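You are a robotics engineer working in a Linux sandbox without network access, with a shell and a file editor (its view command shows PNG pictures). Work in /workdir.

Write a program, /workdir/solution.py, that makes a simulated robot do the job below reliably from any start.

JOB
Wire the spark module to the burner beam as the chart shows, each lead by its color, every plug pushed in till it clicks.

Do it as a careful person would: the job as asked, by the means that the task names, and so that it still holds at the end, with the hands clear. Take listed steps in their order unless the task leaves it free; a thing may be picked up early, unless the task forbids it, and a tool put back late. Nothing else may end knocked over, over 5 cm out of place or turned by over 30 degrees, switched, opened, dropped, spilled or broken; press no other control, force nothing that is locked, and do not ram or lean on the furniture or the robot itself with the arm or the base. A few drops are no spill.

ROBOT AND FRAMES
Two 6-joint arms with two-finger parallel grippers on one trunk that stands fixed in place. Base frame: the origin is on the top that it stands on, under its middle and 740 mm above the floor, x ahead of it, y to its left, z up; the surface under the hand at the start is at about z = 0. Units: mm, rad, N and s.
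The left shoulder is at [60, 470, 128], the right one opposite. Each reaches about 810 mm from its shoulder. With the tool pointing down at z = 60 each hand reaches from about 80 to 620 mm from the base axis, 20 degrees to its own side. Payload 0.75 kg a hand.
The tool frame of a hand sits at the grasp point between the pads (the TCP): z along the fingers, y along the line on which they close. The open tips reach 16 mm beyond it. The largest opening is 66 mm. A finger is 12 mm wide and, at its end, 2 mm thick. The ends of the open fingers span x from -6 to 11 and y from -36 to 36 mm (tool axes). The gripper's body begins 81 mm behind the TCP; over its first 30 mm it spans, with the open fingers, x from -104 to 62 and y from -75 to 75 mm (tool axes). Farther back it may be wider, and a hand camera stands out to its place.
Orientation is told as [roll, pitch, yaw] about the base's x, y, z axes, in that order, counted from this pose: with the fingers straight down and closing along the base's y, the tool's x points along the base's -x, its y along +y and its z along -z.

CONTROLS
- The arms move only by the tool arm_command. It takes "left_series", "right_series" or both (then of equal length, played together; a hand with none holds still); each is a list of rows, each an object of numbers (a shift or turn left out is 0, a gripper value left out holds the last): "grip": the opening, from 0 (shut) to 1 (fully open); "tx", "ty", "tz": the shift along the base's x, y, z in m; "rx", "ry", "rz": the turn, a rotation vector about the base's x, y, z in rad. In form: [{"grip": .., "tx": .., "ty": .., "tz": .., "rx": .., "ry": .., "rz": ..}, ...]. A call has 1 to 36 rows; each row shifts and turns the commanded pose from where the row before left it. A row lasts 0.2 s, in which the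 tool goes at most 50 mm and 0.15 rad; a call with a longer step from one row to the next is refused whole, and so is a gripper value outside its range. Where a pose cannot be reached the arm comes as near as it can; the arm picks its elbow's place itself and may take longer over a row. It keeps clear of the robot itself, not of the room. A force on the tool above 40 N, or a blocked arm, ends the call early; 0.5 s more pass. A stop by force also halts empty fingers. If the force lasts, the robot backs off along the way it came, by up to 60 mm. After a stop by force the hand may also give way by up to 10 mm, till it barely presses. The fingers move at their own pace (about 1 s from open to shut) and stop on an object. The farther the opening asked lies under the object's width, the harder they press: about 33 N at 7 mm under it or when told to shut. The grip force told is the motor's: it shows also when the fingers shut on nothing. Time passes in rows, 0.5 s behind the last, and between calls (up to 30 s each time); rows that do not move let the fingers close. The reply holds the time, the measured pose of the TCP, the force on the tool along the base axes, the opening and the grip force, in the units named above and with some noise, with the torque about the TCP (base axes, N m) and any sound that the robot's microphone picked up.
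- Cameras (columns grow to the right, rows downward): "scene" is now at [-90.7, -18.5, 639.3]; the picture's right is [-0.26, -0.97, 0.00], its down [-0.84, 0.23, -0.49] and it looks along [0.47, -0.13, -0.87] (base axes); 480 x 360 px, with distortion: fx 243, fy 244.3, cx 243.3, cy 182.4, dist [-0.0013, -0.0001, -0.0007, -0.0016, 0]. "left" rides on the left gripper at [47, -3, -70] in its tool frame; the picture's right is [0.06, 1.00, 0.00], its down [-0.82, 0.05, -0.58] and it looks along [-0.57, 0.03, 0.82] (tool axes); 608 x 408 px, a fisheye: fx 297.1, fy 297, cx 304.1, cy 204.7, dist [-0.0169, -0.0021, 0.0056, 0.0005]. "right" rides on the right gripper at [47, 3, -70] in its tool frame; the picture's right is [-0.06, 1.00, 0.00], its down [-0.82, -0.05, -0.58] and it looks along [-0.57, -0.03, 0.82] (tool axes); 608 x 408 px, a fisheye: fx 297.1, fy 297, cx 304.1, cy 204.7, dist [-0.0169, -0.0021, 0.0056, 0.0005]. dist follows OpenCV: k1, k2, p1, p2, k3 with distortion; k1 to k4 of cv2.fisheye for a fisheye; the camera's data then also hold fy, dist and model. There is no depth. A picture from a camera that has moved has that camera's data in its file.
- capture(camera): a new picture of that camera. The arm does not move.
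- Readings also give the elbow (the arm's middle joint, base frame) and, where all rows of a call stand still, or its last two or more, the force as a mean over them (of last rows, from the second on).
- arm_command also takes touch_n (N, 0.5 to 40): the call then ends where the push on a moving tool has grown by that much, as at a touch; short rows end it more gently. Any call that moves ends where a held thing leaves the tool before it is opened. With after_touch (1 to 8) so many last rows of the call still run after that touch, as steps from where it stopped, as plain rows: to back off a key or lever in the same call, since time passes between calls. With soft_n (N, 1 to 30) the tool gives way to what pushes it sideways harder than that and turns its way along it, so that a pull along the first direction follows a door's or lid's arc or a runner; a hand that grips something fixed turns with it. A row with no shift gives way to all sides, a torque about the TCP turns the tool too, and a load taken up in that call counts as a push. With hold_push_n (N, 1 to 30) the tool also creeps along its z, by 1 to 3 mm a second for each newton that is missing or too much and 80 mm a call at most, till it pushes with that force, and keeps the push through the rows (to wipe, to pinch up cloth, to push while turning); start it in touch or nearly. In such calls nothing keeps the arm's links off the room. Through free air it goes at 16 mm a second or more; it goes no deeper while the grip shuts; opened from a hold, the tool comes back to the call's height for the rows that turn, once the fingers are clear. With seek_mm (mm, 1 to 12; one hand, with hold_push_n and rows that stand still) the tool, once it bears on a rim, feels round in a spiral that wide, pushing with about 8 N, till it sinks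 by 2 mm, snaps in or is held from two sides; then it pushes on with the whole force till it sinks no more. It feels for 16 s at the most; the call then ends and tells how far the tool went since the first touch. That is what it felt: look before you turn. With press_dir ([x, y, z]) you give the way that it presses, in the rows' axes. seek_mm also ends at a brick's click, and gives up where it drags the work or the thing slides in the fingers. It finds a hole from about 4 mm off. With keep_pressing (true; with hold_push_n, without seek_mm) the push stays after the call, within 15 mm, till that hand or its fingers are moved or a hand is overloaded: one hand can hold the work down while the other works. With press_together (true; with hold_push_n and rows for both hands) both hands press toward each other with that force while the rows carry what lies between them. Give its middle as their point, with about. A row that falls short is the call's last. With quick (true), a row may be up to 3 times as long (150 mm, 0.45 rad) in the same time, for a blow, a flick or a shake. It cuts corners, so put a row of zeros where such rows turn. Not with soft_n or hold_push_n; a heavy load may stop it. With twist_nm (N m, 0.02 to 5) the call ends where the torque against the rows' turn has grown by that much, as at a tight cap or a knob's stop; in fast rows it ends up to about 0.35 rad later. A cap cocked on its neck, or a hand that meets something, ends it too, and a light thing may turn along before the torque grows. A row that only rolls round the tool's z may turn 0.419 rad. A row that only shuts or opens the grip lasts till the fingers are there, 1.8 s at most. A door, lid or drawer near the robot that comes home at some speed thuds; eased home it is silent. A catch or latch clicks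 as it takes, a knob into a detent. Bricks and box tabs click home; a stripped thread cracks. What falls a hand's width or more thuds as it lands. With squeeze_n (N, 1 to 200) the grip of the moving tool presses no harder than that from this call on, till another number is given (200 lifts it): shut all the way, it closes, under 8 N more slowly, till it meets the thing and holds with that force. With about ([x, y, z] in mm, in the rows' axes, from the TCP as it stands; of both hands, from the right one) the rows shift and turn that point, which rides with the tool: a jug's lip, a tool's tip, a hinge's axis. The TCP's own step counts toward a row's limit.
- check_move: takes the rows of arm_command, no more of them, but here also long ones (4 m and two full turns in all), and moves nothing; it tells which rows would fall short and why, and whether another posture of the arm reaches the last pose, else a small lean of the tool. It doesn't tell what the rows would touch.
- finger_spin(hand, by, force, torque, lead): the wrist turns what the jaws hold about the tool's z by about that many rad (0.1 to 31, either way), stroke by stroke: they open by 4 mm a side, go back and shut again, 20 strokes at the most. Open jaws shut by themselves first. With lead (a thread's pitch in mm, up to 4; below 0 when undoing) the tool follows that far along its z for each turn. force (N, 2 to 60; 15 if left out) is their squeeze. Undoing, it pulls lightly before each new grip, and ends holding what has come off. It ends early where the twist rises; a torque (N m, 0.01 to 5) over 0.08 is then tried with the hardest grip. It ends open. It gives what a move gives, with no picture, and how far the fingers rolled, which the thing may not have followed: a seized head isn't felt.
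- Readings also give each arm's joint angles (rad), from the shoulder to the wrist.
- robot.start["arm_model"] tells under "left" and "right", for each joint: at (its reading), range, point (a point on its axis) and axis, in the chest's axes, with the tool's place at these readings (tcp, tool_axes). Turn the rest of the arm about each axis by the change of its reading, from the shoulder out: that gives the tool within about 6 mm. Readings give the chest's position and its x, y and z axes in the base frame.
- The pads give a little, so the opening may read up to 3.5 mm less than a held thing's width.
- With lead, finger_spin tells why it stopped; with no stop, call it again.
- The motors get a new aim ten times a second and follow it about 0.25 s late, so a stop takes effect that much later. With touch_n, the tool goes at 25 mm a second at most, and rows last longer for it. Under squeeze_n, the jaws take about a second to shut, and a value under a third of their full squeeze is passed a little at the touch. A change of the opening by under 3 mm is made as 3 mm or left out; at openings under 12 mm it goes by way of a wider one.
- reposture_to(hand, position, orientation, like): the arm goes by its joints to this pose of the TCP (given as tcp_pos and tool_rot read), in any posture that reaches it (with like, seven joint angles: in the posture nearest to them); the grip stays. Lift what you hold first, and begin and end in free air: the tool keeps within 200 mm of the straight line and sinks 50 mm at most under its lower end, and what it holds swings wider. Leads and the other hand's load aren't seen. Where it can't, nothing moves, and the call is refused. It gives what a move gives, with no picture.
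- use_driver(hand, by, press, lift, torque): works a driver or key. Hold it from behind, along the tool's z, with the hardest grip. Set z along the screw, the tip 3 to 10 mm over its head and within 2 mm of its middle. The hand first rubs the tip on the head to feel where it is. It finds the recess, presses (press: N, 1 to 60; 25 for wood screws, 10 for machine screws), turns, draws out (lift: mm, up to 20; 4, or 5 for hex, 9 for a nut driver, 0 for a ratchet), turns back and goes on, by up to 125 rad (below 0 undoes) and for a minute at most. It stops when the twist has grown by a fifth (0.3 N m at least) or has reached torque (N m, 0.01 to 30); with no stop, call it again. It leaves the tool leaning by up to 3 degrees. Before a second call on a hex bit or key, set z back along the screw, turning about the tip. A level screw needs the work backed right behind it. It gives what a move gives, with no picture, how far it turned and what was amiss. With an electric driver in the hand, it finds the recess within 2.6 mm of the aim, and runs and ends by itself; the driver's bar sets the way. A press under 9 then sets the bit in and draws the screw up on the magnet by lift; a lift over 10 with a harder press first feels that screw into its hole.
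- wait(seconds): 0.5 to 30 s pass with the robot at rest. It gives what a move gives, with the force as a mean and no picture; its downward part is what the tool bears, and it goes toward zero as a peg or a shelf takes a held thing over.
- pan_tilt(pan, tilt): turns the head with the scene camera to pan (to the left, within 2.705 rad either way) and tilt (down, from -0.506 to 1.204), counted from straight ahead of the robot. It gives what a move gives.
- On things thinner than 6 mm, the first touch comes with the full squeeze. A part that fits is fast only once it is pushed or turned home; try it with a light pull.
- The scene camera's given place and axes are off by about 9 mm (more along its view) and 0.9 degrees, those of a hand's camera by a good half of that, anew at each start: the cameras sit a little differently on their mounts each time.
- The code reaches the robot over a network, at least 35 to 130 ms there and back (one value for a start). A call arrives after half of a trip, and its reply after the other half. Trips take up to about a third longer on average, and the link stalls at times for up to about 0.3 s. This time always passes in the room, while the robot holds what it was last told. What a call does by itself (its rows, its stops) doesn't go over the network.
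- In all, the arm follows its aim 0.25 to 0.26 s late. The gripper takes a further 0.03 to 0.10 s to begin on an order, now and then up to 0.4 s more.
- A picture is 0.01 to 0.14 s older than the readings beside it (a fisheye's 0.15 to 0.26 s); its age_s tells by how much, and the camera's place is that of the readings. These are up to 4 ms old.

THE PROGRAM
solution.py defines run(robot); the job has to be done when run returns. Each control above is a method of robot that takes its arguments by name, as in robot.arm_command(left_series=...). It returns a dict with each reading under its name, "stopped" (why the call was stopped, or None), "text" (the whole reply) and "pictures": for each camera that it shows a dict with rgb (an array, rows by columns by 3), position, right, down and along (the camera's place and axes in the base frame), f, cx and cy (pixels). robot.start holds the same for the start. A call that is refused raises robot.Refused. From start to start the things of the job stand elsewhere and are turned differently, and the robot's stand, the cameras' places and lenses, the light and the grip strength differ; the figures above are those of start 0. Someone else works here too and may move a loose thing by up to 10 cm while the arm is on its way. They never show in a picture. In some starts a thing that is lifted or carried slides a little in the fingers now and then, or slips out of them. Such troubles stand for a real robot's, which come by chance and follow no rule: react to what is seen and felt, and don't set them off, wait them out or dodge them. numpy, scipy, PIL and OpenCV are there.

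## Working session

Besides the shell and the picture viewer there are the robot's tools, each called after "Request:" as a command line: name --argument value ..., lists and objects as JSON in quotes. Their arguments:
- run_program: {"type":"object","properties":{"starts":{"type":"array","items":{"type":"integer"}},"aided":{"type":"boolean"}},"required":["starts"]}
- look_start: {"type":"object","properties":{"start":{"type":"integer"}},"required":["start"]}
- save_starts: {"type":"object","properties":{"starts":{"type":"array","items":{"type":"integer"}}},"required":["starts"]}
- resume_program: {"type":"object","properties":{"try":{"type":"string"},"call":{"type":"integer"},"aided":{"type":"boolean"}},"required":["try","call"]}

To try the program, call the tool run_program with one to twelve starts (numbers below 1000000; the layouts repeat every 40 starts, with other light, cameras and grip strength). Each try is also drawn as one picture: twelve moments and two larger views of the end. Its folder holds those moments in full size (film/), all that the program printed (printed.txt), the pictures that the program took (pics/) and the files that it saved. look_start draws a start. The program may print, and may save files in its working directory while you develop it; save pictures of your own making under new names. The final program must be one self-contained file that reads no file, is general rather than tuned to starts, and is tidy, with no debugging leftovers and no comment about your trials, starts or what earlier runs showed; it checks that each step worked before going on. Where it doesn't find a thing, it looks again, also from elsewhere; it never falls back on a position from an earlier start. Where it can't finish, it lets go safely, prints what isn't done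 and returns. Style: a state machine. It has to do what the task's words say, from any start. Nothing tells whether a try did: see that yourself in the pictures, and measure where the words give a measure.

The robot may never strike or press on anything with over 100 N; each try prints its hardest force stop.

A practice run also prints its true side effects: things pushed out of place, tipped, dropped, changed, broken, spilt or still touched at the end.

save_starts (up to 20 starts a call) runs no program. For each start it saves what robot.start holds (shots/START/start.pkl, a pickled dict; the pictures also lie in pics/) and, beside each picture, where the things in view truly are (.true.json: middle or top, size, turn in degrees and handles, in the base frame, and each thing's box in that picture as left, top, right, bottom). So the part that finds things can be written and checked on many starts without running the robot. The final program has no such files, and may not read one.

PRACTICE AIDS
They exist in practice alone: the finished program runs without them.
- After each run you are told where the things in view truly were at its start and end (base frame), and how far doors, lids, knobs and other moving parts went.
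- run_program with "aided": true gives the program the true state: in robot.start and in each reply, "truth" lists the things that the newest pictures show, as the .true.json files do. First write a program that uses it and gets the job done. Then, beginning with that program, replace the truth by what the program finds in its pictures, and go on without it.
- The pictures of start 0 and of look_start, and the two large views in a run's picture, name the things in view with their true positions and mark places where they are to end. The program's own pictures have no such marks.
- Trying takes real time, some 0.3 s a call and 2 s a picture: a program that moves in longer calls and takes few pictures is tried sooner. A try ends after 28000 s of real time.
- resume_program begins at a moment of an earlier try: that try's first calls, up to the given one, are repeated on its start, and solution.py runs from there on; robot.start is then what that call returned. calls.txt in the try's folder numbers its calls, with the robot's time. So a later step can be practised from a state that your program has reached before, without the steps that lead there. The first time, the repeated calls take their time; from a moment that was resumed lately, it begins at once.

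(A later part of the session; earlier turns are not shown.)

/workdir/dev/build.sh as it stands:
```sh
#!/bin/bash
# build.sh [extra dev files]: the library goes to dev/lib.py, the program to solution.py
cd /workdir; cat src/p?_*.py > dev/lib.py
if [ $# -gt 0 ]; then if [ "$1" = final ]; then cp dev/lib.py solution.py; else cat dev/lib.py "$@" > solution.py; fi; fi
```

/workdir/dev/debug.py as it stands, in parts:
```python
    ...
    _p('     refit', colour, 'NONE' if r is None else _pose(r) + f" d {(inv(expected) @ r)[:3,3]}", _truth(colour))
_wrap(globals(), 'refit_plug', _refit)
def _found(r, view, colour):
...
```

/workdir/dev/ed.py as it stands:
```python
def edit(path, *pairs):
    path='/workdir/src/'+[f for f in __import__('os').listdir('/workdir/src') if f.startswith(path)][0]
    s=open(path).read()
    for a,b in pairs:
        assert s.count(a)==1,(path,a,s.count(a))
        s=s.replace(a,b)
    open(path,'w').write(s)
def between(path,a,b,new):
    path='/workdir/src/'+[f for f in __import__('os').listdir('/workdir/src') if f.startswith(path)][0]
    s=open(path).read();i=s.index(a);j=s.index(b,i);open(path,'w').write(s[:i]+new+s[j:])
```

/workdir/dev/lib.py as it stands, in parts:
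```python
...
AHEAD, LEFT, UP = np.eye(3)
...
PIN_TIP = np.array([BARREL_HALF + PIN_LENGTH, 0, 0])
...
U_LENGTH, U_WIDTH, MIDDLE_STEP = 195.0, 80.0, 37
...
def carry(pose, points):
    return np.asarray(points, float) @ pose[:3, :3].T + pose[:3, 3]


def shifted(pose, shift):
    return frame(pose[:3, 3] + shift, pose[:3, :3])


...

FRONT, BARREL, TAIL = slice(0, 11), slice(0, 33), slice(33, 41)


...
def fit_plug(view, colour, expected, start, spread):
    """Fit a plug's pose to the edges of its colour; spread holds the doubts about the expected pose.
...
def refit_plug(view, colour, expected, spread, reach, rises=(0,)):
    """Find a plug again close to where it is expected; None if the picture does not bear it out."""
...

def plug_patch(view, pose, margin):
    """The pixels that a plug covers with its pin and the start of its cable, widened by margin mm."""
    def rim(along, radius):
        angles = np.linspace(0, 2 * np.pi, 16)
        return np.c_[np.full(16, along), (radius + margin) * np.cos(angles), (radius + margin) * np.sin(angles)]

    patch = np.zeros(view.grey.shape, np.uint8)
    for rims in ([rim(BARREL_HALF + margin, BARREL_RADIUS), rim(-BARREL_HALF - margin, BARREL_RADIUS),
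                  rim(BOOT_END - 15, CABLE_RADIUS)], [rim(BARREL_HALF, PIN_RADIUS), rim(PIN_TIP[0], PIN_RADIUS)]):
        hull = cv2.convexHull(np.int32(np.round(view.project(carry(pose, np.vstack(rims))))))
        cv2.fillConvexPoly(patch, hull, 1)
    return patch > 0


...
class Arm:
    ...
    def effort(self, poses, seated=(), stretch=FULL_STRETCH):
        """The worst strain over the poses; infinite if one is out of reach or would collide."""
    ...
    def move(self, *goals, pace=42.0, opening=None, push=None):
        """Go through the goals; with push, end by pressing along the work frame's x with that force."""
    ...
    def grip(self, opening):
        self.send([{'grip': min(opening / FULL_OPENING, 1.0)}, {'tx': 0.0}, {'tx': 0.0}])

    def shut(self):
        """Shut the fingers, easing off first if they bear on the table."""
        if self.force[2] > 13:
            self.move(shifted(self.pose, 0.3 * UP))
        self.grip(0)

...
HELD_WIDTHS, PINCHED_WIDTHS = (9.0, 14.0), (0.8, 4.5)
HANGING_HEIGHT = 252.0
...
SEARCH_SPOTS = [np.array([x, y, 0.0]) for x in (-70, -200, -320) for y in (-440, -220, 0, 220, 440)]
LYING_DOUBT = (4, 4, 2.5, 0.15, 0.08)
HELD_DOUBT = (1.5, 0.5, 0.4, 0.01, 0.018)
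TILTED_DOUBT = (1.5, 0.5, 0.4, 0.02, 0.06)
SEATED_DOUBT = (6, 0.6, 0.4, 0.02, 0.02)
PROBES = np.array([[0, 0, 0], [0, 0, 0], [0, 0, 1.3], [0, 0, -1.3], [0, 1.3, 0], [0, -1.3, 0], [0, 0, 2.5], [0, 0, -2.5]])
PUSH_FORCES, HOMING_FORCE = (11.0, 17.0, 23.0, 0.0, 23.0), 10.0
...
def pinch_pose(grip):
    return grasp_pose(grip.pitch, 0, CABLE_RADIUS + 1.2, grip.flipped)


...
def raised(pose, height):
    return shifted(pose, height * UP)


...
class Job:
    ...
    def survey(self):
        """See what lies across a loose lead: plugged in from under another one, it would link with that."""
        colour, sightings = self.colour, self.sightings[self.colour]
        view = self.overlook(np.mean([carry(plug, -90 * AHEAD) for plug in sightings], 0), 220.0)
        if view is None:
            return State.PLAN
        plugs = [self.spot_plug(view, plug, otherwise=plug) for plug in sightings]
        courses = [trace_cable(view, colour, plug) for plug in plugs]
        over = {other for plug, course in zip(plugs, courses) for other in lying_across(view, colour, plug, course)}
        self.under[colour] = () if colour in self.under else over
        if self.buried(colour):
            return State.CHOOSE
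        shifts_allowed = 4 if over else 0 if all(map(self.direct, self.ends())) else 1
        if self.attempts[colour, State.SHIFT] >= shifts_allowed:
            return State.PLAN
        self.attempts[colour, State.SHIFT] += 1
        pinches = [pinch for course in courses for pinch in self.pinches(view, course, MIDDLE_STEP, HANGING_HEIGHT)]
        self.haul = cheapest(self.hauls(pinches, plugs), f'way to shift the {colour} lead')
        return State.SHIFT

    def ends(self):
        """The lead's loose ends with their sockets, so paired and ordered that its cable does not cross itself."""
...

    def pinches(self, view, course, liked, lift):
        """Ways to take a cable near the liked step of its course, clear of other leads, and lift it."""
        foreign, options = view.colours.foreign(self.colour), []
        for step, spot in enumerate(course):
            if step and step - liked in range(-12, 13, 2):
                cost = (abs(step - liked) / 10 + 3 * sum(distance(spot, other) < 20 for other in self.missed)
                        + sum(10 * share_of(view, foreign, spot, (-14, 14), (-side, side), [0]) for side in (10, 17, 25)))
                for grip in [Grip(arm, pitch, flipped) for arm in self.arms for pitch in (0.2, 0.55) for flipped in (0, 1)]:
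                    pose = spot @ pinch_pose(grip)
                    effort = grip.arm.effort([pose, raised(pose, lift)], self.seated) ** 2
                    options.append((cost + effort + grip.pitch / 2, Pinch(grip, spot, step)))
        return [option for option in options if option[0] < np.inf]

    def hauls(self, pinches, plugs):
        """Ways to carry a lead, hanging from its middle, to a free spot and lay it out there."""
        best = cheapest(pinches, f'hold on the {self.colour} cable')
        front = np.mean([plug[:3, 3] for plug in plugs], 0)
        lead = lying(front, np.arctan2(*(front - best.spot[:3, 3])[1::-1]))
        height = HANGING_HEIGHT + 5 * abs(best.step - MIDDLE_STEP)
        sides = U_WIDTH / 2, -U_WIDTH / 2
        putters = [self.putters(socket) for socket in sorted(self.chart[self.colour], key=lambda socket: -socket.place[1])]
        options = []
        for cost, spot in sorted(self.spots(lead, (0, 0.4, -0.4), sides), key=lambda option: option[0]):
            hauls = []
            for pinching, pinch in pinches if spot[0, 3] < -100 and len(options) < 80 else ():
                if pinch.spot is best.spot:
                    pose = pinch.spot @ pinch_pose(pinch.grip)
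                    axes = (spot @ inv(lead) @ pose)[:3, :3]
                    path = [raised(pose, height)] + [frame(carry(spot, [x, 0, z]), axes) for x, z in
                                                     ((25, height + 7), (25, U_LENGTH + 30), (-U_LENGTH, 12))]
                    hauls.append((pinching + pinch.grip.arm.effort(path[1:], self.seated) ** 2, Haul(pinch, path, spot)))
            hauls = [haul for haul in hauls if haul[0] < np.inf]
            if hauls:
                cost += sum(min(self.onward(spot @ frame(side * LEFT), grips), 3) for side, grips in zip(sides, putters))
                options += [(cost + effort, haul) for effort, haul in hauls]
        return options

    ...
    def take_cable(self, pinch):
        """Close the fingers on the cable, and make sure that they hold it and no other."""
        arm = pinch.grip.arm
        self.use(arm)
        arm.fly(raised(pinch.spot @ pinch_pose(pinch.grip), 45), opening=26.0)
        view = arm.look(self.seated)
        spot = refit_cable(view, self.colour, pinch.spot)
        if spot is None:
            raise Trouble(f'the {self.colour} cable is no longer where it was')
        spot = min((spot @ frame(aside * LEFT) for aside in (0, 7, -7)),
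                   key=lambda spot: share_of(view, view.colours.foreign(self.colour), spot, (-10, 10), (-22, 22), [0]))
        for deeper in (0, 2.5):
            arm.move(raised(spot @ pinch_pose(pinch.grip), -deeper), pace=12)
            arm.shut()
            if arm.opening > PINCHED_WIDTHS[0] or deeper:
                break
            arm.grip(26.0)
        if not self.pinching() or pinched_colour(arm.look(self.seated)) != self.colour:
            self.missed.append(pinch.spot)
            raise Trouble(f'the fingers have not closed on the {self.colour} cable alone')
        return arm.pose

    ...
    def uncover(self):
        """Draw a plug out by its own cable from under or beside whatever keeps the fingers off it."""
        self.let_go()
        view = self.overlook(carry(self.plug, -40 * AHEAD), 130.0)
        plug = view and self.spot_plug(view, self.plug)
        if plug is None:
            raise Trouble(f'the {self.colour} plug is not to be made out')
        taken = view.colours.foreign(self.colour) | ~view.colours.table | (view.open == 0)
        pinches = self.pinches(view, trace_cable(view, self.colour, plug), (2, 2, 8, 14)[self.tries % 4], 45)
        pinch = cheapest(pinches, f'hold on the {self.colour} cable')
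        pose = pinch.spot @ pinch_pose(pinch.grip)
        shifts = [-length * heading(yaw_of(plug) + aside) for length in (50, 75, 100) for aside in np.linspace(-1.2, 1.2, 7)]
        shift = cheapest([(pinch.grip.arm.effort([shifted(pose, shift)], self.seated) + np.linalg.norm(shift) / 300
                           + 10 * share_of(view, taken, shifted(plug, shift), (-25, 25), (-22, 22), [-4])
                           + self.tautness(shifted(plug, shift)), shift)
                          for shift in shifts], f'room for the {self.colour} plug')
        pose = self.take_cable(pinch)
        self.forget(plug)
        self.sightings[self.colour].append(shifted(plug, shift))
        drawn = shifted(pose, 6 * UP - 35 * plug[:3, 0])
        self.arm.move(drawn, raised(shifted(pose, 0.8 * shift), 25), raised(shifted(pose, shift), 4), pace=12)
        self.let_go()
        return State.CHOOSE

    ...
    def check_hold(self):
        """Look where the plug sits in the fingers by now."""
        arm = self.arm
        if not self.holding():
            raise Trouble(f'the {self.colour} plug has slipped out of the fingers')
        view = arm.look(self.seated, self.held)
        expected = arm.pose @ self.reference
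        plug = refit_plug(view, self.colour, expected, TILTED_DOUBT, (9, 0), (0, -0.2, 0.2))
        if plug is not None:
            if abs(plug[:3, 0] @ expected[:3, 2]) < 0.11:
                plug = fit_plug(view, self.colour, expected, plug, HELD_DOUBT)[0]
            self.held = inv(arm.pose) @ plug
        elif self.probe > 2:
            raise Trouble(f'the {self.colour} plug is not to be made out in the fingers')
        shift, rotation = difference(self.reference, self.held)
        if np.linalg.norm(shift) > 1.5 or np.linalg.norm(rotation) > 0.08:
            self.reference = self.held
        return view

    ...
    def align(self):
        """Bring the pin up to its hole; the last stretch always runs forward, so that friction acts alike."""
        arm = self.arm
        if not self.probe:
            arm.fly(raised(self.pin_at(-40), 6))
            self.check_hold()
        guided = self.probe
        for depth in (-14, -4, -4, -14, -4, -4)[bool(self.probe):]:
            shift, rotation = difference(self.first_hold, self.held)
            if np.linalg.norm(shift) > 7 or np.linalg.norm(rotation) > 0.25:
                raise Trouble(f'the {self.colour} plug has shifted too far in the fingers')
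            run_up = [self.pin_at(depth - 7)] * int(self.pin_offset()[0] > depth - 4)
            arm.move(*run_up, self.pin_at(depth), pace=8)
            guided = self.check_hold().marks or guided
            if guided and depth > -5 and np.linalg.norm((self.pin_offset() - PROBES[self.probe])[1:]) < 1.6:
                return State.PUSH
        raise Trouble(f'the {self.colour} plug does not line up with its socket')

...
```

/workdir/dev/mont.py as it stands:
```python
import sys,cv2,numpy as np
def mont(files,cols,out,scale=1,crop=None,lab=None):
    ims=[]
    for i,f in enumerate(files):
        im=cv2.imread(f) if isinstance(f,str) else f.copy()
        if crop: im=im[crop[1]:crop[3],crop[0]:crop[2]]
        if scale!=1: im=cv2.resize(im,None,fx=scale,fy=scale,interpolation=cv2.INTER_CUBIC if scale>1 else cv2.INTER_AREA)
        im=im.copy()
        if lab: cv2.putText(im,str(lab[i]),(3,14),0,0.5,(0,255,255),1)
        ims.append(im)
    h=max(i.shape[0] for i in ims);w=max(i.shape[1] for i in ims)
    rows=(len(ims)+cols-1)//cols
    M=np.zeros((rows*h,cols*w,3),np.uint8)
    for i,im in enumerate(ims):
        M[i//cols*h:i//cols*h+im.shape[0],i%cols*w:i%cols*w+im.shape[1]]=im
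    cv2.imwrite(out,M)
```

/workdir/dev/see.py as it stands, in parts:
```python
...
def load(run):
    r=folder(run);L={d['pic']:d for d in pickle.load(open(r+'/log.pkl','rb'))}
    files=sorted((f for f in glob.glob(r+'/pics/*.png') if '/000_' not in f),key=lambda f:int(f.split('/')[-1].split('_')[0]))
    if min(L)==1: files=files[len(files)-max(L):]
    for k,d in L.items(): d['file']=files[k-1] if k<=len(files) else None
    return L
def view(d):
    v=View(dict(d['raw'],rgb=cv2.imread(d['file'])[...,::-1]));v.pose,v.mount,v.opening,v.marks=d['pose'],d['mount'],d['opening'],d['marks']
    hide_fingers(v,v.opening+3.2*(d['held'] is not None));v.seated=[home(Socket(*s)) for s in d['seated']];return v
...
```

View /workdir/v/a.png

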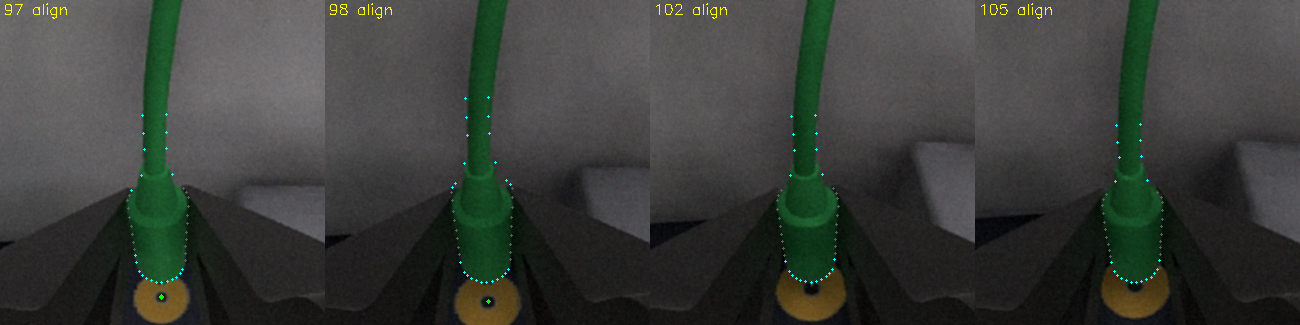

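```bash
cd /workdir/dev; python3 - <<'E'
from ed import *
edit('p5',("""        plug = refit_plug(view, self.colour, expected, TILTED_DOUBT, (9, 0), (0, -0.2, 0.2))
        if plug is not None:
            if abs(plug[:3, 0] @ expected[:3, 2]) < 0.11:
                plug = fit_plug(view, self.colour, expected, plug, HELD_DOUBT)[0]
            self.held""","""        plug = refit_held(view, self.colour, expected)
        if plug is not None:
            self.held"""),
("""        expected = arm.pose @ self.reference
        plug = refit_held(view, self.colour, expected)
""","""        plug = refit_held(view, self.colour, arm.pose @ self.reference)
"""),
("""LYING_DOUBT = (4, 4, 2.5, 0.15, 0.08)
HELD_DOUBT = (1.5, 0.5, 0.4, 0.01, 0.018)
TILTED_DOUBT = (1.5, 0.5, 0.4, 0.02, 0.06)
SEATED_DOUBT = (6, 0.6, 0.4, 0.02, 0.02)
""",""),
("""        for deeper in (0, 2.5):
            arm.move(raised(spot @ pinch_pose(pinch.grip), -deeper), pace=12)
            arm.shut()
            if arm.opening > PINCHED_WIDTHS[0] or deeper:
                break
            arm.grip(26.0)
""","""        for height in (4, 2, 0.5, -1):
            arm.move(raised(spot @ pinch_pose(pinch.grip), height), pace=12)
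            if height < 4 and arm.force[2] > 11:
                break
        arm.shut()
"""),
("""        for depth in (-14, -4, -4, -14, -4, -4)[bool(self.probe):]:""","""        for depth in ((-14, -4) * 4)[bool(self.probe):]:"""),
("""    def pinches(self, view, course, liked, lift):
        \"\"\"Ways to take a cable near the liked step of its course, clear of other leads, and lift it.\"\"\"""",
"""    def pinches(self, view, course, liked, leeway, lift):
        \"\"\"Ways to take a cable near the liked step of its course, clear of other leads, and lift it.\"\"\""""),
("step - liked in range(-12, 13, 2)","step - liked in range(-leeway, leeway + 1, 2)"),
("self.pinches(view, course, MIDDLE_STEP, HANGING_HEIGHT)","self.pinches(view, course, MIDDLE_STEP, 20, HANGING_HEIGHT)"),
("(2, 2, 8, 14)[self.tries % 4], 45)","(2, 2, 8, 14)[self.tries % 4], 12, 45)"),
("pinch.grip.arm.effort(path[1:], self.seated)","pinch.grip.arm.effort(path, self.seated)"),
("""        shifts_allowed = 4 if over else 0 if all(map(self.direct, self.ends())) else 1
""","""        shifts_allowed = 5 if over else 0 if all(map(self.direct, self.ends())) else 1
"""))
edit('p4',("""        \"\"\"Shut the fingers, easing off first if they bear on the table.\"\"\"
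        if self.force[2] > 13:
            self.move(shifted(self.pose, 0.3 * UP))
""","""        \"\"\"Shut the fingers, taking the strain off the joints first if they bear on the table.\"\"\"
        if self.force[2] > 13:
            self.lag.way = np.zeros(6)
            self.move(self.pose)
"""))
edit('p3',("""def plug_patch(view""",'''def refit_held(view, colour, expected):
    """Find a plug in the fingers again; it is taken to have slid or tilted only if its outline demands that."""
    plug, shown, borne = fit_plug(view, colour, expected, expected, HELD_DOUBT)
    if borne[BARREL].sum() > 0.92 * max(shown[BARREL].sum(), 12):
        return plug
    plug = refit_plug(view, colour, expected, TILTED_DOUBT, (9, 0), (0, -0.2, 0.2))
    if plug is None or abs(plug[:3, 0] @ expected[:3, 2]) > 0.11:
        return plug
    return fit_plug(view, colour, expected, plug, HELD_DOUBT)[0]


def plug_patch(view'''),
("""FRONT, BARREL, TAIL = slice(0, 11), slice(0, 33), slice(33, 41)
""","""# The parts of a plug's outline, and the doubts about its expected x, y, z, yaw and tilt.
FRONT, BARREL, TAIL = slice(0, 11), slice(0, 33), slice(33, 41)
LYING_DOUBT = (4, 4, 2.5, 0.15, 0.08)
HELD_DOUBT = (1.5, 0.5, 0.4, 0.01, 0.018)
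TILTED_DOUBT = (1.5, 0.5, 0.4, 0.02, 0.06)
SEATED_DOUBT = (6, 0.6, 0.4, 0.02, 0.02)
"""))
E
sed -i "s/^_wrap(globals(), 'refit_plug', _refit)/_wrap(globals(), 'refit_plug', _refit)\n_wrap(globals(), 'refit_held', lambda r, v, c, e: _LOG[-1]['fits'].append((c, e, r, 'held')))/" debug.py
cd ..; dev/build.sh dev/debug.py; cd dev; cat > h3.py <<'E'
from see import *
import os
out=[]
for f in sorted(glob.glob('/workdir/runs/'+sys.argv[1]+'_start*')):
    r=os.path.basename(f);r=f"{int(r[:3])}_{r.split('start')[1]}"
    for k,d in load(r).items():
        if d['held'] is None or not d['fits'] or not d['file']: continue
        c,e,old,a=d['fits'][0];v=view(d)
        if old is not None and abs(old[:3,0]@e[:3,2])<0.11: old=fit_plug(v,c,e,old,HELD_DOUBT)[0]
        new=refit_held(v,c,e)
        if (old is None)!=(new is None): print(r,k,c,'none',old is None,new is None);continue
        if old is None: continue
        dd=carry(new,PIN_TIP)-carry(old,PIN_TIP);out.append(np.linalg.norm(dd))
        if out[-1]>0.8:
            T=min((t for t in d['truth'] if t['name']==c+' plug'),key=lambda t:np.linalg.norm(np.array(t['centre'])-carry(d['work'],new[:3,3])),default=None)
            print(r,k,c,dd,'old',np.degrees(np.arcsin(old[2,0])).round(1),'new',np.degrees(np.arcsin(new[2,0])).round(1),'true',T and T['tilt']-90)
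print(len(out),np.percentile(out,[50,90,99]))
E
python3 h3.py 021 & python3 h3.py 016; wait
```

```text
16_13 38 white none True False
16_13 39 white none True False
16_13 40 white none True False
16_13 46 white none True False
16_13 47 white none True False
16_17 39 white none True False
16_17 46 white none True False
16_17 62 blue [ 0.8 -0.2  0.1] old -6.8 new -5.1 true -4
413 [0.  0.  0.1]
21_13 71 green none True False
21_13 72 green none True False
21_13 129 white [ 5.4 -2.8 14.2] old -26.2 new 0.1 true 1
21_13 139 white none True False
21_13 140 white none True False
21_13 147 white none True False
21_17 98 white none True False
21_23 98 green [ 1.8 -0.1 -2.8] old 6.7 new -0.1 true -1
21_23 99 green [ 2.3 -0.  -2.5] old -0.4 new -4.1 true -7
21_23 100 green [ 2.  -0.1 -2. ] old -1.3 new -3.9 true -7
21_23 101 green [ 2.  -0.1 -2. ] old -0.4 new -3.3 true -7
412 [0.  0.  2.6]
```

Request:
run_program --starts '[40,81,122,163,204,245,286,327,368,409,450,491]' --aided true

```text
start 40: the program ran to its end; ended at 1038 s after 467 calls; force stops 0; side effects: none; picture: runs/022_start40/film.png
truly, at the start (base frame, mm): red lead middle [256.0, -71.0, 3.0]; red plug middle [377.0, -47.0, 7.0], turned -97.0 degrees; red plug middle [367.0, -126.0, 7.0], turned -97.0 degrees; yellow lead middle [127.0, -283.0, 3.0]; yellow plug middle [239.0, -232.0, 7.0], turned -84.0 degrees; yellow plug middle [248.0, -311.0, 7.0], turned -84.0 degrees; blue lead middle [269.0, 55.0, 3.0]; blue plug middle [384.0, 100.0, 7.0], turned -88.0 degrees; blue plug middle [387.0, 19.0, 7.0], turned -88.0 degrees; white lead middle [295.0, -246.0, 3.0]; white plug middle [425.0, -228.0, 6.0], turned -114.0 degrees; white plug middle [393.0, -300.0, 7.0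], turned -114.0 degrees; green lead middle [199.0, 203.0, 3.0]; green plug middle [322.0, 213.0, 7.0], turned -104.0 degrees; green plug middle [303.0, 136.0, 7.0], turned -104.0 degrees
truly, at the end (base frame, mm): red lead middle [338.0, 47.0, 15.0]; red plug middle [459.0, 145.0, 32.0], turned -90.0 degrees; red plug middle [427.0, -66.0, 32.0], turned -90.0 degrees; yellow lead middle [330.0, 33.0, 16.0]; yellow plug middle [459.0, 65.0, 32.0], turned -90.0 degrees; yellow plug middle [427.0, -32.0, 32.0], turned -90.0 degrees; blue lead middle [332.0, -218.0, 15.0]; blue plug middle [427.0, -134.0, 32.0], turned -90.0 degrees; blue plug middle [459.0, -285.0, 32.0], turned -90.0 degrees; white lead middle [348.0, -242.0, 16.0]; white plug middle [427.0, -100.0, 32.0], turned -90.0 degrees; white plug middle [459.0, -355.0, 32.0], turned -90.0 degrees; green lead middle [330.0, -214.0, 17.0]; green plug middle [427.0, -168.0, 32.0], turned -90.0 degrees; green plug middle [459.0, -220.0, 32.0], turned -90.0 degrees
All leads are plugged in as the chart shows.
calls 467 pics 151 sim 1038.3 real 2390 red:2 PUSH:10 white:4 UNCOVER:1 SHIFT:4 blue:3 yellow:3 green:4 LAY_DOWN:1

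start 81: the program ran to its end; ended at 901 s after 448 calls; force stops 0; side effects: none; picture: runs/022_start81/film.png
truly, at the start (base frame, mm): red lead middle [211.0, -62.0, 3.0]; red plug middle [333.0, -47.0, 7.0], turned -102.0 degrees; red plug middle [317.0, -125.0, 7.0], turned -102.0 degrees; yellow lead middle [261.0, -300.0, 4.0]; yellow plug middle [373.0, -247.0, 6.0], turned -84.0 degrees; yellow plug middle [382.0, -327.0, 6.0], turned -84.0 degrees; blue lead middle [227.0, 54.0, 4.0]; blue plug middle [343.0, 73.0, 6.0], turned -98.0 degrees; blue plug middle [343.0, 26.0, 7.0], turned -87.0 degrees; white lead middle [247.0, -253.0, 3.0]; white plug middle [359.0, -201.0, 7.0], turned -84.0 degrees; white plug middle [368.0, -281.0, 7.0], turned -84.0 degrees; green lead middle [297.0, 70.0, 3.0]; green plug middle [405.0, 127.0, 7.0], turned -84.0 degrees; green plug middle [421.0, 48.0, 7.0], turned -81.0 degrees
truly, at the end (base frame, mm): red lead middle [338.0, 46.0, 15.0]; red plug middle [459.0, 145.0, 32.0], turned -90.0 degrees; red plug middle [427.0, -66.0, 32.0], turned -90.0 degrees; yellow lead middle [329.0, 28.0, 17.0]; yellow plug middle [459.0, 65.0, 32.0], turned -90.0 degrees; yellow plug middle [427.0, -32.0, 32.0], turned -90.0 degrees; blue lead middle [332.0, -218.0, 15.0]; blue plug middle [427.0, -134.0, 32.0], turned -90.0 degrees; blue plug middle [459.0, -285.0, 32.0], turned -90.0 degrees; white lead middle [345.0, -234.0, 21.0]; white plug middle [427.0, -100.0, 32.0], turned -90.0 degrees; white plug middle [459.0, -355.0, 32.0], turned -90.0 degrees; green lead middle [329.0, -207.0, 16.0]; green plug middle [426.0, -168.0, 32.0], turned -90.0 degrees; green plug middle [459.0, -220.0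, 32.0], turned -90.0 degrees
All leads are plugged in as the chart shows.
calls 448 pics 148 sim 901.1 real 2172 white:4 red:2 PUSH:10 blue:4 SHIFT:3 LAY_DOWN:1 green:3 yellow:3 UNCOVER:1

start 122: the program ran to its end; ended at 1022 s after 472 calls; force stops 0; side effects: none; picture: runs/022_start122/film.png
truly, at the start (base frame, mm): red lead middle [274.0, -12.0, 4.0]; red plug middle [397.0, -12.0, 7.0], turned -108.0 degrees; red plug middle [372.0, -88.0, 7.0], turned -109.0 degrees; yellow lead middle [223.0, -262.0, 3.0]; yellow plug middle [352.0, -272.0, 7.0], turned -118.0 degrees; yellow plug middle [308.0, -342.0, 7.0], turned -105.0 degrees; blue lead middle [334.0, 52.0, 3.0]; blue plug middle [430.0, 129.0, 7.0], turned -70.0 degrees; blue plug middle [457.0, 54.0, 7.0], turned -70.0 degrees; white lead middle [252.0, -219.0, 4.0]; white plug middle [343.0, -136.0, 6.0], turned -68.0 degrees; white plug middle [375.0, -210.0, 6.0], turned -67.0 degrees; green lead middle [207.0, 141.0, 3.0]; green plug middle [322.0, 187.0, 7.0], turned -87.0 degrees; green plug middle [326.0, 107.0, 7.0], turned -87.0 degrees
truly, at the end (base frame, mm): red lead middle [388.0, 97.0, 15.0]; red plug middle [509.0, 195.0, 32.0], turned -90.0 degrees; red plug middle [477.0, -16.0, 32.0], turned -90.0 degrees; yellow lead middle [379.0, 80.0, 16.0]; yellow plug middle [509.0, 115.0, 32.0], turned -90.0 degrees; yellow plug middle [477.0, 18.0, 32.0], turned -90.0 degrees; blue lead middle [383.0, -172.0, 13.0]; blue plug middle [477.0, -84.0, 32.0], turned -90.0 degrees; blue plug middle [509.0, -235.0, 32.0], turned -90.0 degrees; white lead middle [396.0, -181.0, 18.0]; white plug middle [477.0, -50.0, 32.0], turned -90.0 degrees;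 white plug middle [509.0, -305.0, 32.0], turned -90.0 degrees; green lead middle [379.0, -156.0, 16.0]; green plug middle [477.0, -118.0, 32.0], turned -90.0 degrees; green plug middle [509.0, -170.0, 32.0], turned -90.0 degrees
UNCOVER: the fingers have not closed on the yellow cable alone
All leads are plugged in as the chart shows.
calls 472 pics 155 sim 1021.7 real 2366 red:2 PUSH:10 white:4 blue:3 SHIFT:4 green:3 yellow:5 UNCOVER:1 RECOVER:1

start 163: the program ran to its end; ended at 889 s after 431 calls; force stops 0; side effects: none; picture: runs/022_start163/film.png
truly, at the start (base frame, mm): red lead middle [259.0, -73.0, 3.0]; red plug middle [373.0, -27.0, 7.0], turned -87.0 degrees; red plug middle [377.0, -107.0, 7.0], turned -87.0 degrees; yellow lead middle [353.0, -390.0, 3.0]; yellow plug middle [468.0, -348.0, 7.0], turned -89.0 degrees; yellow plug middle [470.0, -428.0, 7.0], turned -89.0 degrees; blue lead middle [315.0, 35.0, 3.0]; blue plug middle [428.0, 85.0, 7.0], turned -85.0 degrees; blue plug middle [435.0, 5.0, 7.0], turned -85.0 degrees; white lead middle [353.0, -163.0, 3.0]; white plug middle [479.0, -170.0, 7.0], turned -116.0 degrees; white plug middle [444.0, -242.0, 7.0], turned -116.0 degrees; green lead middle [193.0, 167.0, 3.0]; green plug middle [317.0, 173.0, 7.0], turned -106.0 degrees; green plug middle [294.0, 96.0, 7.0], turned -106.0 degrees
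truly, at the end (base frame, mm): red lead middle [388.0, 95.0, 15.0]; red plug middle [509.0, 195.0, 32.0], turned -90.0 degrees; red plug middle [477.0, -16.0, 32.0], turned -90.0 degrees; yellow lead middle [380.0, 81.0, 16.0]; yellow plug middle [509.0, 115.0, 32.0], turned -90.0 degrees; yellow plug middle [477.0, 18.0, 32.0], turned -90.0 degrees; blue lead middle [386.0, -171.0, 29.0]; blue plug middle [477.0, -84.0, 32.0], turned -90.0 degrees; blue plug middle [509.0, -235.0, 32.0], turned 90.0 degrees; white lead middle [397.0, -185.0, 15.0]; white plug middle [477.0, -50.0, 32.0], turned -90.0 degrees; white plug middle [509.0, -305.0, 32.0], turned -90.0 degrees; green lead middle [378.0, -148.0, 21.0]; green plug middle [477.0, -118.0, 32.0], turned -90.0 degrees; green plug middle [509.0, -170.0, 32.0], turned -90.0 degrees
All leads are plugged in as the chart shows.
calls 431 pics 139 sim 889.3 real 2127 red:2 PUSH:10 white:3 UNCOVER:1 blue:3 SHIFT:3 green:3 yellow:3

start 204: the program ran to its end; ended at 1069 s after 486 calls; force stops 0; side effects: none; picture: runs/022_start204/film.png
truly, at the start (base frame, mm): red lead middle [286.0, -51.0, 3.0]; red plug middle [396.0, 8.0, 7.0], turned -81.0 degrees; red plug middle [407.0, -71.0, 7.0], turned -82.0 degrees; yellow lead middle [235.0, -261.0, 4.0]; yellow plug middle [358.0, -273.0, 7.0], turned -115.0 degrees; yellow plug middle [325.0, -347.0, 6.0], turned -115.0 degrees; blue lead middle [201.0, 0.0, 4.0]; blue plug middle [328.0, 32.0, 7.0], turned -94.0 degrees; blue plug middle [305.0, -58.0, 7.0], turned -94.0 degrees; white lead middle [251.0, -241.0, 4.0]; white plug middle [326.0, -142.0, 7.0], turned -55.0 degrees; white plug middle [368.0, -208.0, 6.0],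 turned -55.0 degrees; green lead middle [253.0, 160.0, 3.0]; green plug middle [325.0, 261.0, 7.0], turned -54.0 degrees; green plug middle [372.0, 195.0, 7.0], turned -54.0 degrees
truly, at the end (base frame, mm): red lead middle [388.0, 96.0, 15.0]; red plug middle [509.0, 195.0, 32.0], turned -90.0 degrees; red plug middle [477.0, -16.0, 32.0], turned -90.0 degrees; yellow lead middle [379.0, 77.0, 20.0]; yellow plug middle [477.0, 18.0, 32.0], turned 90.0 degrees; yellow plug middle [509.0, 115.0, 32.0], turned 90.0 degrees; blue lead middle [382.0, -169.0, 15.0]; blue plug middle [477.0, -84.0, 32.0], turned -90.0 degrees; blue plug middle [509.0, -235.0, 32.0], turned -90.0 degrees; white lead middle [396.0, -189.0, 22.0]; white plug middle [477.0, -50.0, 32.0], turned -90.0 degrees; white plug middle [509.0, -305.0, 32.0], turned -90.0 degrees; green lead middle [380.0, -160.0, 16.0]; green plug middle [477.0, -118.0, 32.0], turned -90.0 degrees; green plug middle [509.0, -170.0, 32.0], turned -90.0 degrees
SHIFT: the fingers have not closed on the white cable alone
UNCOVER: the fingers have not closed on the white cable alone
UNCOVER: the fingers have not closed on the white cable alone
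All leads are plugged in as the chart shows.
calls 486 pics 157 sim 1069.2 real 2495 red:4 white:7 blue:2 PUSH:10 SHIFT:5 yellow:4 green:3 RECOVER:3 UNCOVER:2

start 245: the program ran to its end; ended at 828 s after 427 calls; force stops 0; side effects: none; picture: runs/022_start245/film.png
truly, at the start (base frame, mm): red lead middle [261.0, 4.0, 3.0]; red plug middle [370.0, 61.0, 7.0], turned -81.0 degrees; red plug middle [383.0, -18.0, 7.0], turned -81.0 degrees; yellow lead middle [223.0, -244.0, 3.0]; yellow plug middle [345.0, -227.0, 7.0], turned -101.0 degrees; yellow plug middle [330.0, -306.0, 7.0], turned -101.0 degrees; blue lead middle [205.0, 54.0, 4.0]; blue plug middle [322.0, 95.0, 7.0], turned -92.0 degrees; blue plug middle [322.0, 13.0, 6.0], turned -88.0 degrees; white lead middle [297.0, -136.0, 3.0]; white plug middle [418.0, -110.0, 7.0], turned -97.0 degrees; white plug middle [408.0, -190.0, 7.0], turned -97.0 degrees; green lead middle [244.0, 319.0, 3.0]; green plug middle [366.0, 335.0, 7.0], turned -101.0 degrees; green plug middle [350.0, 256.0, 7.0], turned -101.0 degrees
truly, at the end (base frame, mm): red lead middle [388.0, 147.0, 16.0]; red plug middle [509.0, 245.0, 32.0], turned -90.0 degrees; red plug middle [477.0, 34.0, 32.0], turned -90.0 degrees; yellow lead middle [379.0, 130.0, 17.0]; yellow plug middle [509.0, 165.0, 32.0], turned -90.0 degrees; yellow plug middle [477.0, 68.0, 32.0], turned -90.0 degrees; blue lead middle [381.0, -119.0, 16.0]; blue plug middle [477.0, -34.0, 32.0], turned -90.0 degrees; blue plug middle [509.0, -185.0, 32.0], turned -90.0 degrees; white lead middle [396.0, -132.0, 17.0]; white plug middle [477.0, 0.0, 32.0], turned -89.0 degrees; white plug middle [509.0, -255.0, 32.0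], turned -90.0 degrees; green lead middle [381.0, -116.0, 18.0]; green plug middle [477.0, -68.0, 32.0], turned -90.0 degrees; green plug middle [509.0, -120.0, 32.0], turned -90.0 degrees
All leads are plugged in as the chart shows.
calls 427 pics 144 sim 827.5 real 2043 red:3 white:2 PUSH:10 blue:2 yellow:3 SHIFT:2 green:4 LAY_DOWN:1

start 286: the program ran to its end; ended at 864 s after 415 calls; force stops 0; side effects: none; picture: runs/022_start286/film.png
truly, at the start (base frame, mm): red lead middle [261.0, -32.0, 3.0]; red plug middle [385.0, -3.0, 7.0], turned -89.0 degrees; red plug middle [370.0, -80.0, 7.0], turned -99.0 degrees; yellow lead middle [345.0, -383.0, 3.0]; yellow plug middle [411.0, -279.0, 7.0], turned -51.0 degrees; yellow plug middle [461.0, -341.0, 7.0], turned -51.0 degrees; blue lead middle [257.0, 92.0, 3.0]; blue plug middle [363.0, 153.0, 7.0], turned -77.0 degrees; blue plug middle [380.0, 75.0, 7.0], turned -81.0 degrees; white lead middle [242.0, -123.0, 3.0]; white plug middle [365.0, -133.0, 7.0], turned -113.0 degrees; white plug middle [333.0, -206.0, 7.0], turned -113.0 degrees; green lead middle [334.0, 245.0, 3.0]; green plug middle [453.0, 278.0, 7.0], turned -93.0 degrees; green plug middle [448.0, 198.0, 7.0], turned -93.0 degrees
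truly, at the end (base frame, mm): red lead middle [388.0, 97.0, 16.0]; red plug middle [509.0, 195.0, 32.0], turned -90.0 degrees; red plug middle [477.0, -16.0, 32.0], turned -90.0 degrees; yellow lead middle [380.0, 81.0, 17.0]; yellow plug middle [509.0, 115.0, 32.0], turned -90.0 degrees; yellow plug middle [477.0, 18.0, 32.0], turned -90.0 degrees; blue lead middle [382.0, -170.0, 15.0]; blue plug middle [477.0, -84.0, 32.0], turned -90.0 degrees; blue plug middle [509.0, -235.0, 32.0], turned -90.0 degrees; white lead middle [396.0, -183.0, 15.0]; white plug middle [477.0, -50.0, 32.0], turned -90.0 degrees; white plug middle [509.0, -305.0, 32.0], turned -90.0 degrees; green lead middle [380.0, -164.0, 17.0]; green plug middle [477.0, -118.0, 32.0], turned -90.0 degrees; green plug middle [509.0, -170.0, 32.0], turned -90.0 degrees
All leads are plugged in as the chart shows.
calls 415 pics 134 sim 863.7 real 2091 red:2 PUSH:10 white:2 blue:3 SHIFT:3 yellow:3 green:3

start 327: the program ran to its end; ended at 943 s after 446 calls; force stops 1, the hardest at 40 N; side effects: none; picture: runs/022_start327/film.png
truly, at the start (base frame, mm): red lead middle [274.0, -87.0, 3.0]; red plug middle [385.0, -33.0, 7.0], turned -83.0 degrees; red plug middle [395.0, -113.0, 7.0], turned -83.0 degrees; yellow lead middle [272.0, -361.0, 3.0]; yellow plug middle [388.0, -320.0, 7.0], turned -89.0 degrees; yellow plug middle [389.0, -400.0, 7.0], turned -89.0 degrees; blue lead middle [174.0, -39.0, 4.0]; blue plug middle [260.0, 48.0, 7.0], turned -62.0 degrees; blue plug middle [297.0, -21.0, 7.0], turned -66.0 degrees; white lead middle [184.0, -103.0, 6.0]; white plug middle [309.0, -111.0, 7.0], turned -110.0 degrees; white plug middle [275.0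, -186.0, 6.0], turned -116.0 degrees; green lead middle [206.0, 119.0, 3.0]; green plug middle [297.0, 203.0, 7.0], turned -66.0 degrees; green plug middle [329.0, 129.0, 7.0], turned -66.0 degrees
truly, at the end (base frame, mm): red lead middle [338.0, 47.0, 15.0]; red plug middle [459.0, 145.0, 32.0], turned -90.0 degrees; red plug middle [427.0, -66.0, 32.0], turned -90.0 degrees; yellow lead middle [329.0, 26.0, 16.0]; yellow plug middle [459.0, 65.0, 32.0], turned -90.0 degrees; yellow plug middle [427.0, -32.0, 32.0], turned -90.0 degrees; blue lead middle [331.0, -216.0, 15.0]; blue plug middle [427.0, -134.0, 32.0], turned -90.0 degrees; blue plug middle [459.0, -285.0, 32.0], turned -90.0 degrees; white lead middle [346.0, -234.0, 16.0]; white plug middle [427.0, -100.0, 32.0], turned -89.0 degrees; white plug middle [459.0, -355.0, 32.0], turned -91.0 degrees; green lead middle [329.0, -209.0, 17.0]; green plug middle [427.0, -168.0, 32.0], turned -90.0 degrees; green plug middle [459.0, -220.0, 32.0], turned -90.0 degrees
SHIFT: the right arm was stopped: stopped in row 1 (right hand): the force on the tool passed its limit at 40 N (the readings are from after the stop); the commanded pose is now the measured one
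UNCOVER: the right arm cannot reach there
All leads are plugged in as the chart shows.
calls 446 pics 146 sim 942.6 real 2273 white:2 PUSH:10 red:5 blue:2 SHIFT:3 LAY_DOWN:2 yellow:4 RECOVER:2 UNCOVER:1 green:4

start 368: the program ran to its end; ended at 841 s after 420 calls; force stops 0; side effects: none; picture: runs/022_start368/film.png
truly, at the start (base frame, mm): red lead middle [264.0, 58.0, 4.0]; red plug middle [380.0, 101.0, 6.0], turned -85.0 degrees; red plug middle [382.0, 21.0, 6.0], turned -90.0 degrees; yellow lead middle [220.0, -210.0, 3.0]; yellow plug middle [339.0, -176.0, 7.0], turned -93.0 degrees; yellow plug middle [335.0, -256.0, 7.0], turned -93.0 degrees; blue lead middle [294.0, 102.0, 4.0]; blue plug middle [410.0, 143.0, 7.0], turned -90.0 degrees; blue plug middle [411.0, 62.0, 7.0], turned -88.0 degrees; white lead middle [311.0, -81.0, 3.0]; white plug middle [428.0, -43.0, 7.0], turned -91.0 degrees; white plug middle [427.0, -123.0, 7.0], turned -91.0 degrees; green lead middle [360.0, 183.0, 3.0]; green plug middle [441.0, 280.0, 7.0], turned -59.0 degrees; green plug middle [479.0, 208.0, 7.0], turned -58.0 degrees
truly, at the end (base frame, mm): red lead middle [388.0, 197.0, 16.0]; red plug middle [509.0, 295.0, 32.0], turned -90.0 degrees; red plug middle [477.0, 84.0, 32.0], turned -90.0 degrees; yellow lead middle [379.0, 180.0, 16.0]; yellow plug middle [509.0, 215.0, 32.0], turned -90.0 degrees; yellow plug middle [477.0, 118.0, 32.0], turned -90.0 degrees; blue lead middle [382.0, -69.0, 16.0]; blue plug middle [477.0, 16.0, 32.0], turned -90.0 degrees; blue plug middle [509.0, -135.0, 32.0], turned -90.0 degrees; white lead middle [396.0, -83.0, 16.0]; white plug middle [477.0, 50.0, 32.0], turned -90.0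 degrees; white plug middle [509.0, -205.0, 32.0], turned -90.0 degrees; green lead middle [380.0, -63.0, 18.0]; green plug middle [477.0, -18.0, 32.0], turned -90.0 degrees; green plug middle [509.0, -70.0, 32.0], turned -90.0 degrees
All leads are plugged in as the chart shows.
calls 420 pics 137 sim 840.9 real 2055 white:2 PUSH:10 blue:4 red:2 SHIFT:3 green:3 yellow:4 LAY_DOWN:1

start 409: the program ran to its end; ended at 805 s after 400 calls; force stops 0; side effects: none; picture: runs/022_start409/film.png
truly, at the start (base frame, mm): red lead middle [308.0, -49.0, 3.0]; red plug middle [419.0, 6.0, 7.0], turned -83.0 degrees; red plug middle [429.0, -74.0, 7.0], turned -83.0 degrees; yellow lead middle [349.0, -372.0, 3.0]; yellow plug middle [427.0, -276.0, 7.0], turned -58.0 degrees; yellow plug middle [469.0, -344.0, 7.0], turned -58.0 degrees; blue lead middle [229.0, 107.0, 3.0]; blue plug middle [352.0, 107.0, 7.0], turned -109.0 degrees; blue plug middle [326.0, 31.0, 7.0], turned -109.0 degrees; white lead middle [260.0, -137.0, 3.0]; white plug middle [382.0, -118.0, 7.0], turned -100.0 degrees; white plug middle [368.0, -197.0, 7.0], turned -100.0 degrees; green lead middle [315.0, 341.0, 3.0]; green plug middle [435.0, 310.0, 7.0], turned -123.0 degrees; green plug middle [391.0, 243.0, 7.0], turned -123.0 degrees
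truly, at the end (base frame, mm): red lead middle [388.0, 97.0, 15.0]; red plug middle [509.0, 195.0, 32.0], turned -89.0 degrees; red plug middle [477.0, -16.0, 32.0], turned -90.0 degrees; yellow lead middle [379.0, 80.0, 17.0]; yellow plug middle [509.0, 115.0, 32.0], turned -90.0 degrees; yellow plug middle [477.0, 18.0, 32.0], turned -89.0 degrees; blue lead middle [382.0, -169.0, 16.0]; blue plug middle [477.0, -84.0, 32.0], turned -90.0 degrees; blue plug middle [509.0, -235.0, 32.0], turned -90.0 degrees; white lead middle [396.0, -183.0, 15.0]; white plug middle [477.0, -50.0, 32.0], turned -90.0 degrees; white plug middle [509.0, -305.0, 32.0], turned -90.0 degrees; green lead middle [380.0, -163.0, 17.0]; green plug middle [477.0, -118.0, 32.0], turned -90.0 degrees; green plug middle [509.0, -170.0, 32.0], turned -90.0 degrees
All leads are plugged in as the chart shows.
calls 400 pics 129 sim 805.0 real 1961 red:2 PUSH:10 white:2 blue:3 SHIFT:3 yellow:3 green:3

start 450: the program ran to its end; ended at 1131 s after 565 calls; force stops 0; side effects: none; picture: runs/022_start450/film.png
truly, at the start (base frame, mm): red lead middle [272.0, -98.0, 3.0]; red plug middle [363.0, -14.0, 7.0], turned -66.0 degrees; red plug middle [395.0, -87.0, 7.0], turned -66.0 degrees; yellow lead middle [204.0, -272.0, 3.0]; yellow plug middle [298.0, -193.0, 7.0], turned -69.0 degrees; yellow plug middle [327.0, -267.0, 7.0], turned -69.0 degrees; blue lead middle [255.0, 115.0, 3.0]; blue plug middle [378.0, 126.0, 7.0], turned -104.0 degrees; blue plug middle [358.0, 48.0, 7.0], turned -104.0 degrees; white lead middle [322.0, -226.0, 6.0]; white plug middle [411.0, -141.0, 7.0], turned -67.0 degrees; white plug middle [443.0, -215.0, 7.0], turned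 -67.0 degrees; green lead middle [332.0, 185.0, 3.0]; green plug middle [422.0, 247.0, 7.0], turned -60.0 degrees; green plug middle [462.0, 178.0, 7.0], turned -60.0 degrees
truly, at the end (base frame, mm): red lead middle [388.0, 95.0, 15.0]; red plug middle [509.0, 195.0, 32.0], turned -90.0 degrees; red plug middle [477.0, -16.0, 32.0], turned -90.0 degrees; yellow lead middle [380.0, 81.0, 16.0]; yellow plug middle [509.0, 115.0, 32.0], turned -90.0 degrees; yellow plug middle [477.0, 18.0, 32.0], turned -89.0 degrees; blue lead middle [382.0, -160.0, 15.0]; blue plug middle [477.0, -84.0, 32.0], turned -90.0 degrees; blue plug middle [509.0, -235.0, 32.0], turned -90.0 degrees; white lead middle [396.0, -183.0, 14.0]; white plug middle [477.0, -50.0, 32.0], turned -89.0 degrees; white plug middle [509.0, -305.0, 32.0], turned -90.0 degrees; green lead middle [381.0, -125.0, 18.0]; green plug middle [477.0, -118.0, 32.0], turned -90.0 degrees; green plug middle [509.0, -170.0, 32.0], turned -90.0 degrees
PUSH: the right arm was stopped: stopped in row 1 (right hand): the held thing left the tool; the commanded pose is now the measured one
All leads are plugged in as the chart shows.
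calls 565 pics 179 sim 1131.3 real 2482 white:2 PUSH:11 red:3 SHIFT:4 blue:3 green:8 UNCOVER:4 RECOVER:1 yellow:4 LAY_DOWN:1

start 491: the program ran to its end; ended at 1050 s after 497 calls; force stops 0; side effects: none; picture: runs/022_start491/film.png
truly, at the start (base frame, mm): red lead middle [259.0, -21.0, 4.0]; red plug middle [378.0, 9.0, 6.0], turned -93.0 degrees; red plug middle [372.0, -70.0, 6.0], turned -95.0 degrees; yellow lead middle [348.0, -403.0, 3.0]; yellow plug middle [426.0, -307.0, 7.0], turned -58.0 degrees; yellow plug middle [468.0, -375.0, 7.0], turned -58.0 degrees; blue lead middle [291.0, 70.0, 4.0]; blue plug middle [391.0, 147.0, 7.0], turned -73.0 degrees; blue plug middle [411.0, 69.0, 6.0], turned -71.0 degrees; white lead middle [222.0, -138.0, 3.0]; white plug middle [343.0, -115.0, 7.0], turned -98.0 degrees; white plug middle [332.0, -194.0, 7.0], turned -98.0 degrees; green lead middle [278.0, 242.0, 3.0]; green plug middle [399.0, 265.0, 7.0], turned -98.0 degrees; green plug middle [388.0, 186.0, 7.0], turned -98.0 degrees
truly, at the end (base frame, mm): red lead middle [388.0, 97.0, 15.0]; red plug middle [509.0, 195.0, 32.0], turned -90.0 degrees; red plug middle [477.0, -16.0, 32.0], turned -90.0 degrees; yellow lead middle [380.0, 81.0, 16.0]; yellow plug middle [509.0, 115.0, 32.0], turned -90.0 degrees; yellow plug middle [477.0, 18.0, 32.0], turned -90.0 degrees; blue lead middle [382.0, -170.0, 15.0]; blue plug middle [509.0, -235.0, 32.0], turned -90.0 degrees; white lead middle [396.0, -183.0, 15.0]; white plug middle [477.0, -50.0, 32.0], turned -90.0 degrees; white plug middle [509.0, -305.0, 32.0], turned -90.0 degrees; green lead middle [380.0, -164.0, 17.0]
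All leads are plugged in as the chart shows.
calls 497 pics 159 sim 1050.4 real 2368 red:3 white:3 SHIFT:4 PUSH:10 blue:6 UNCOVER:3 yellow:3 green:3
```

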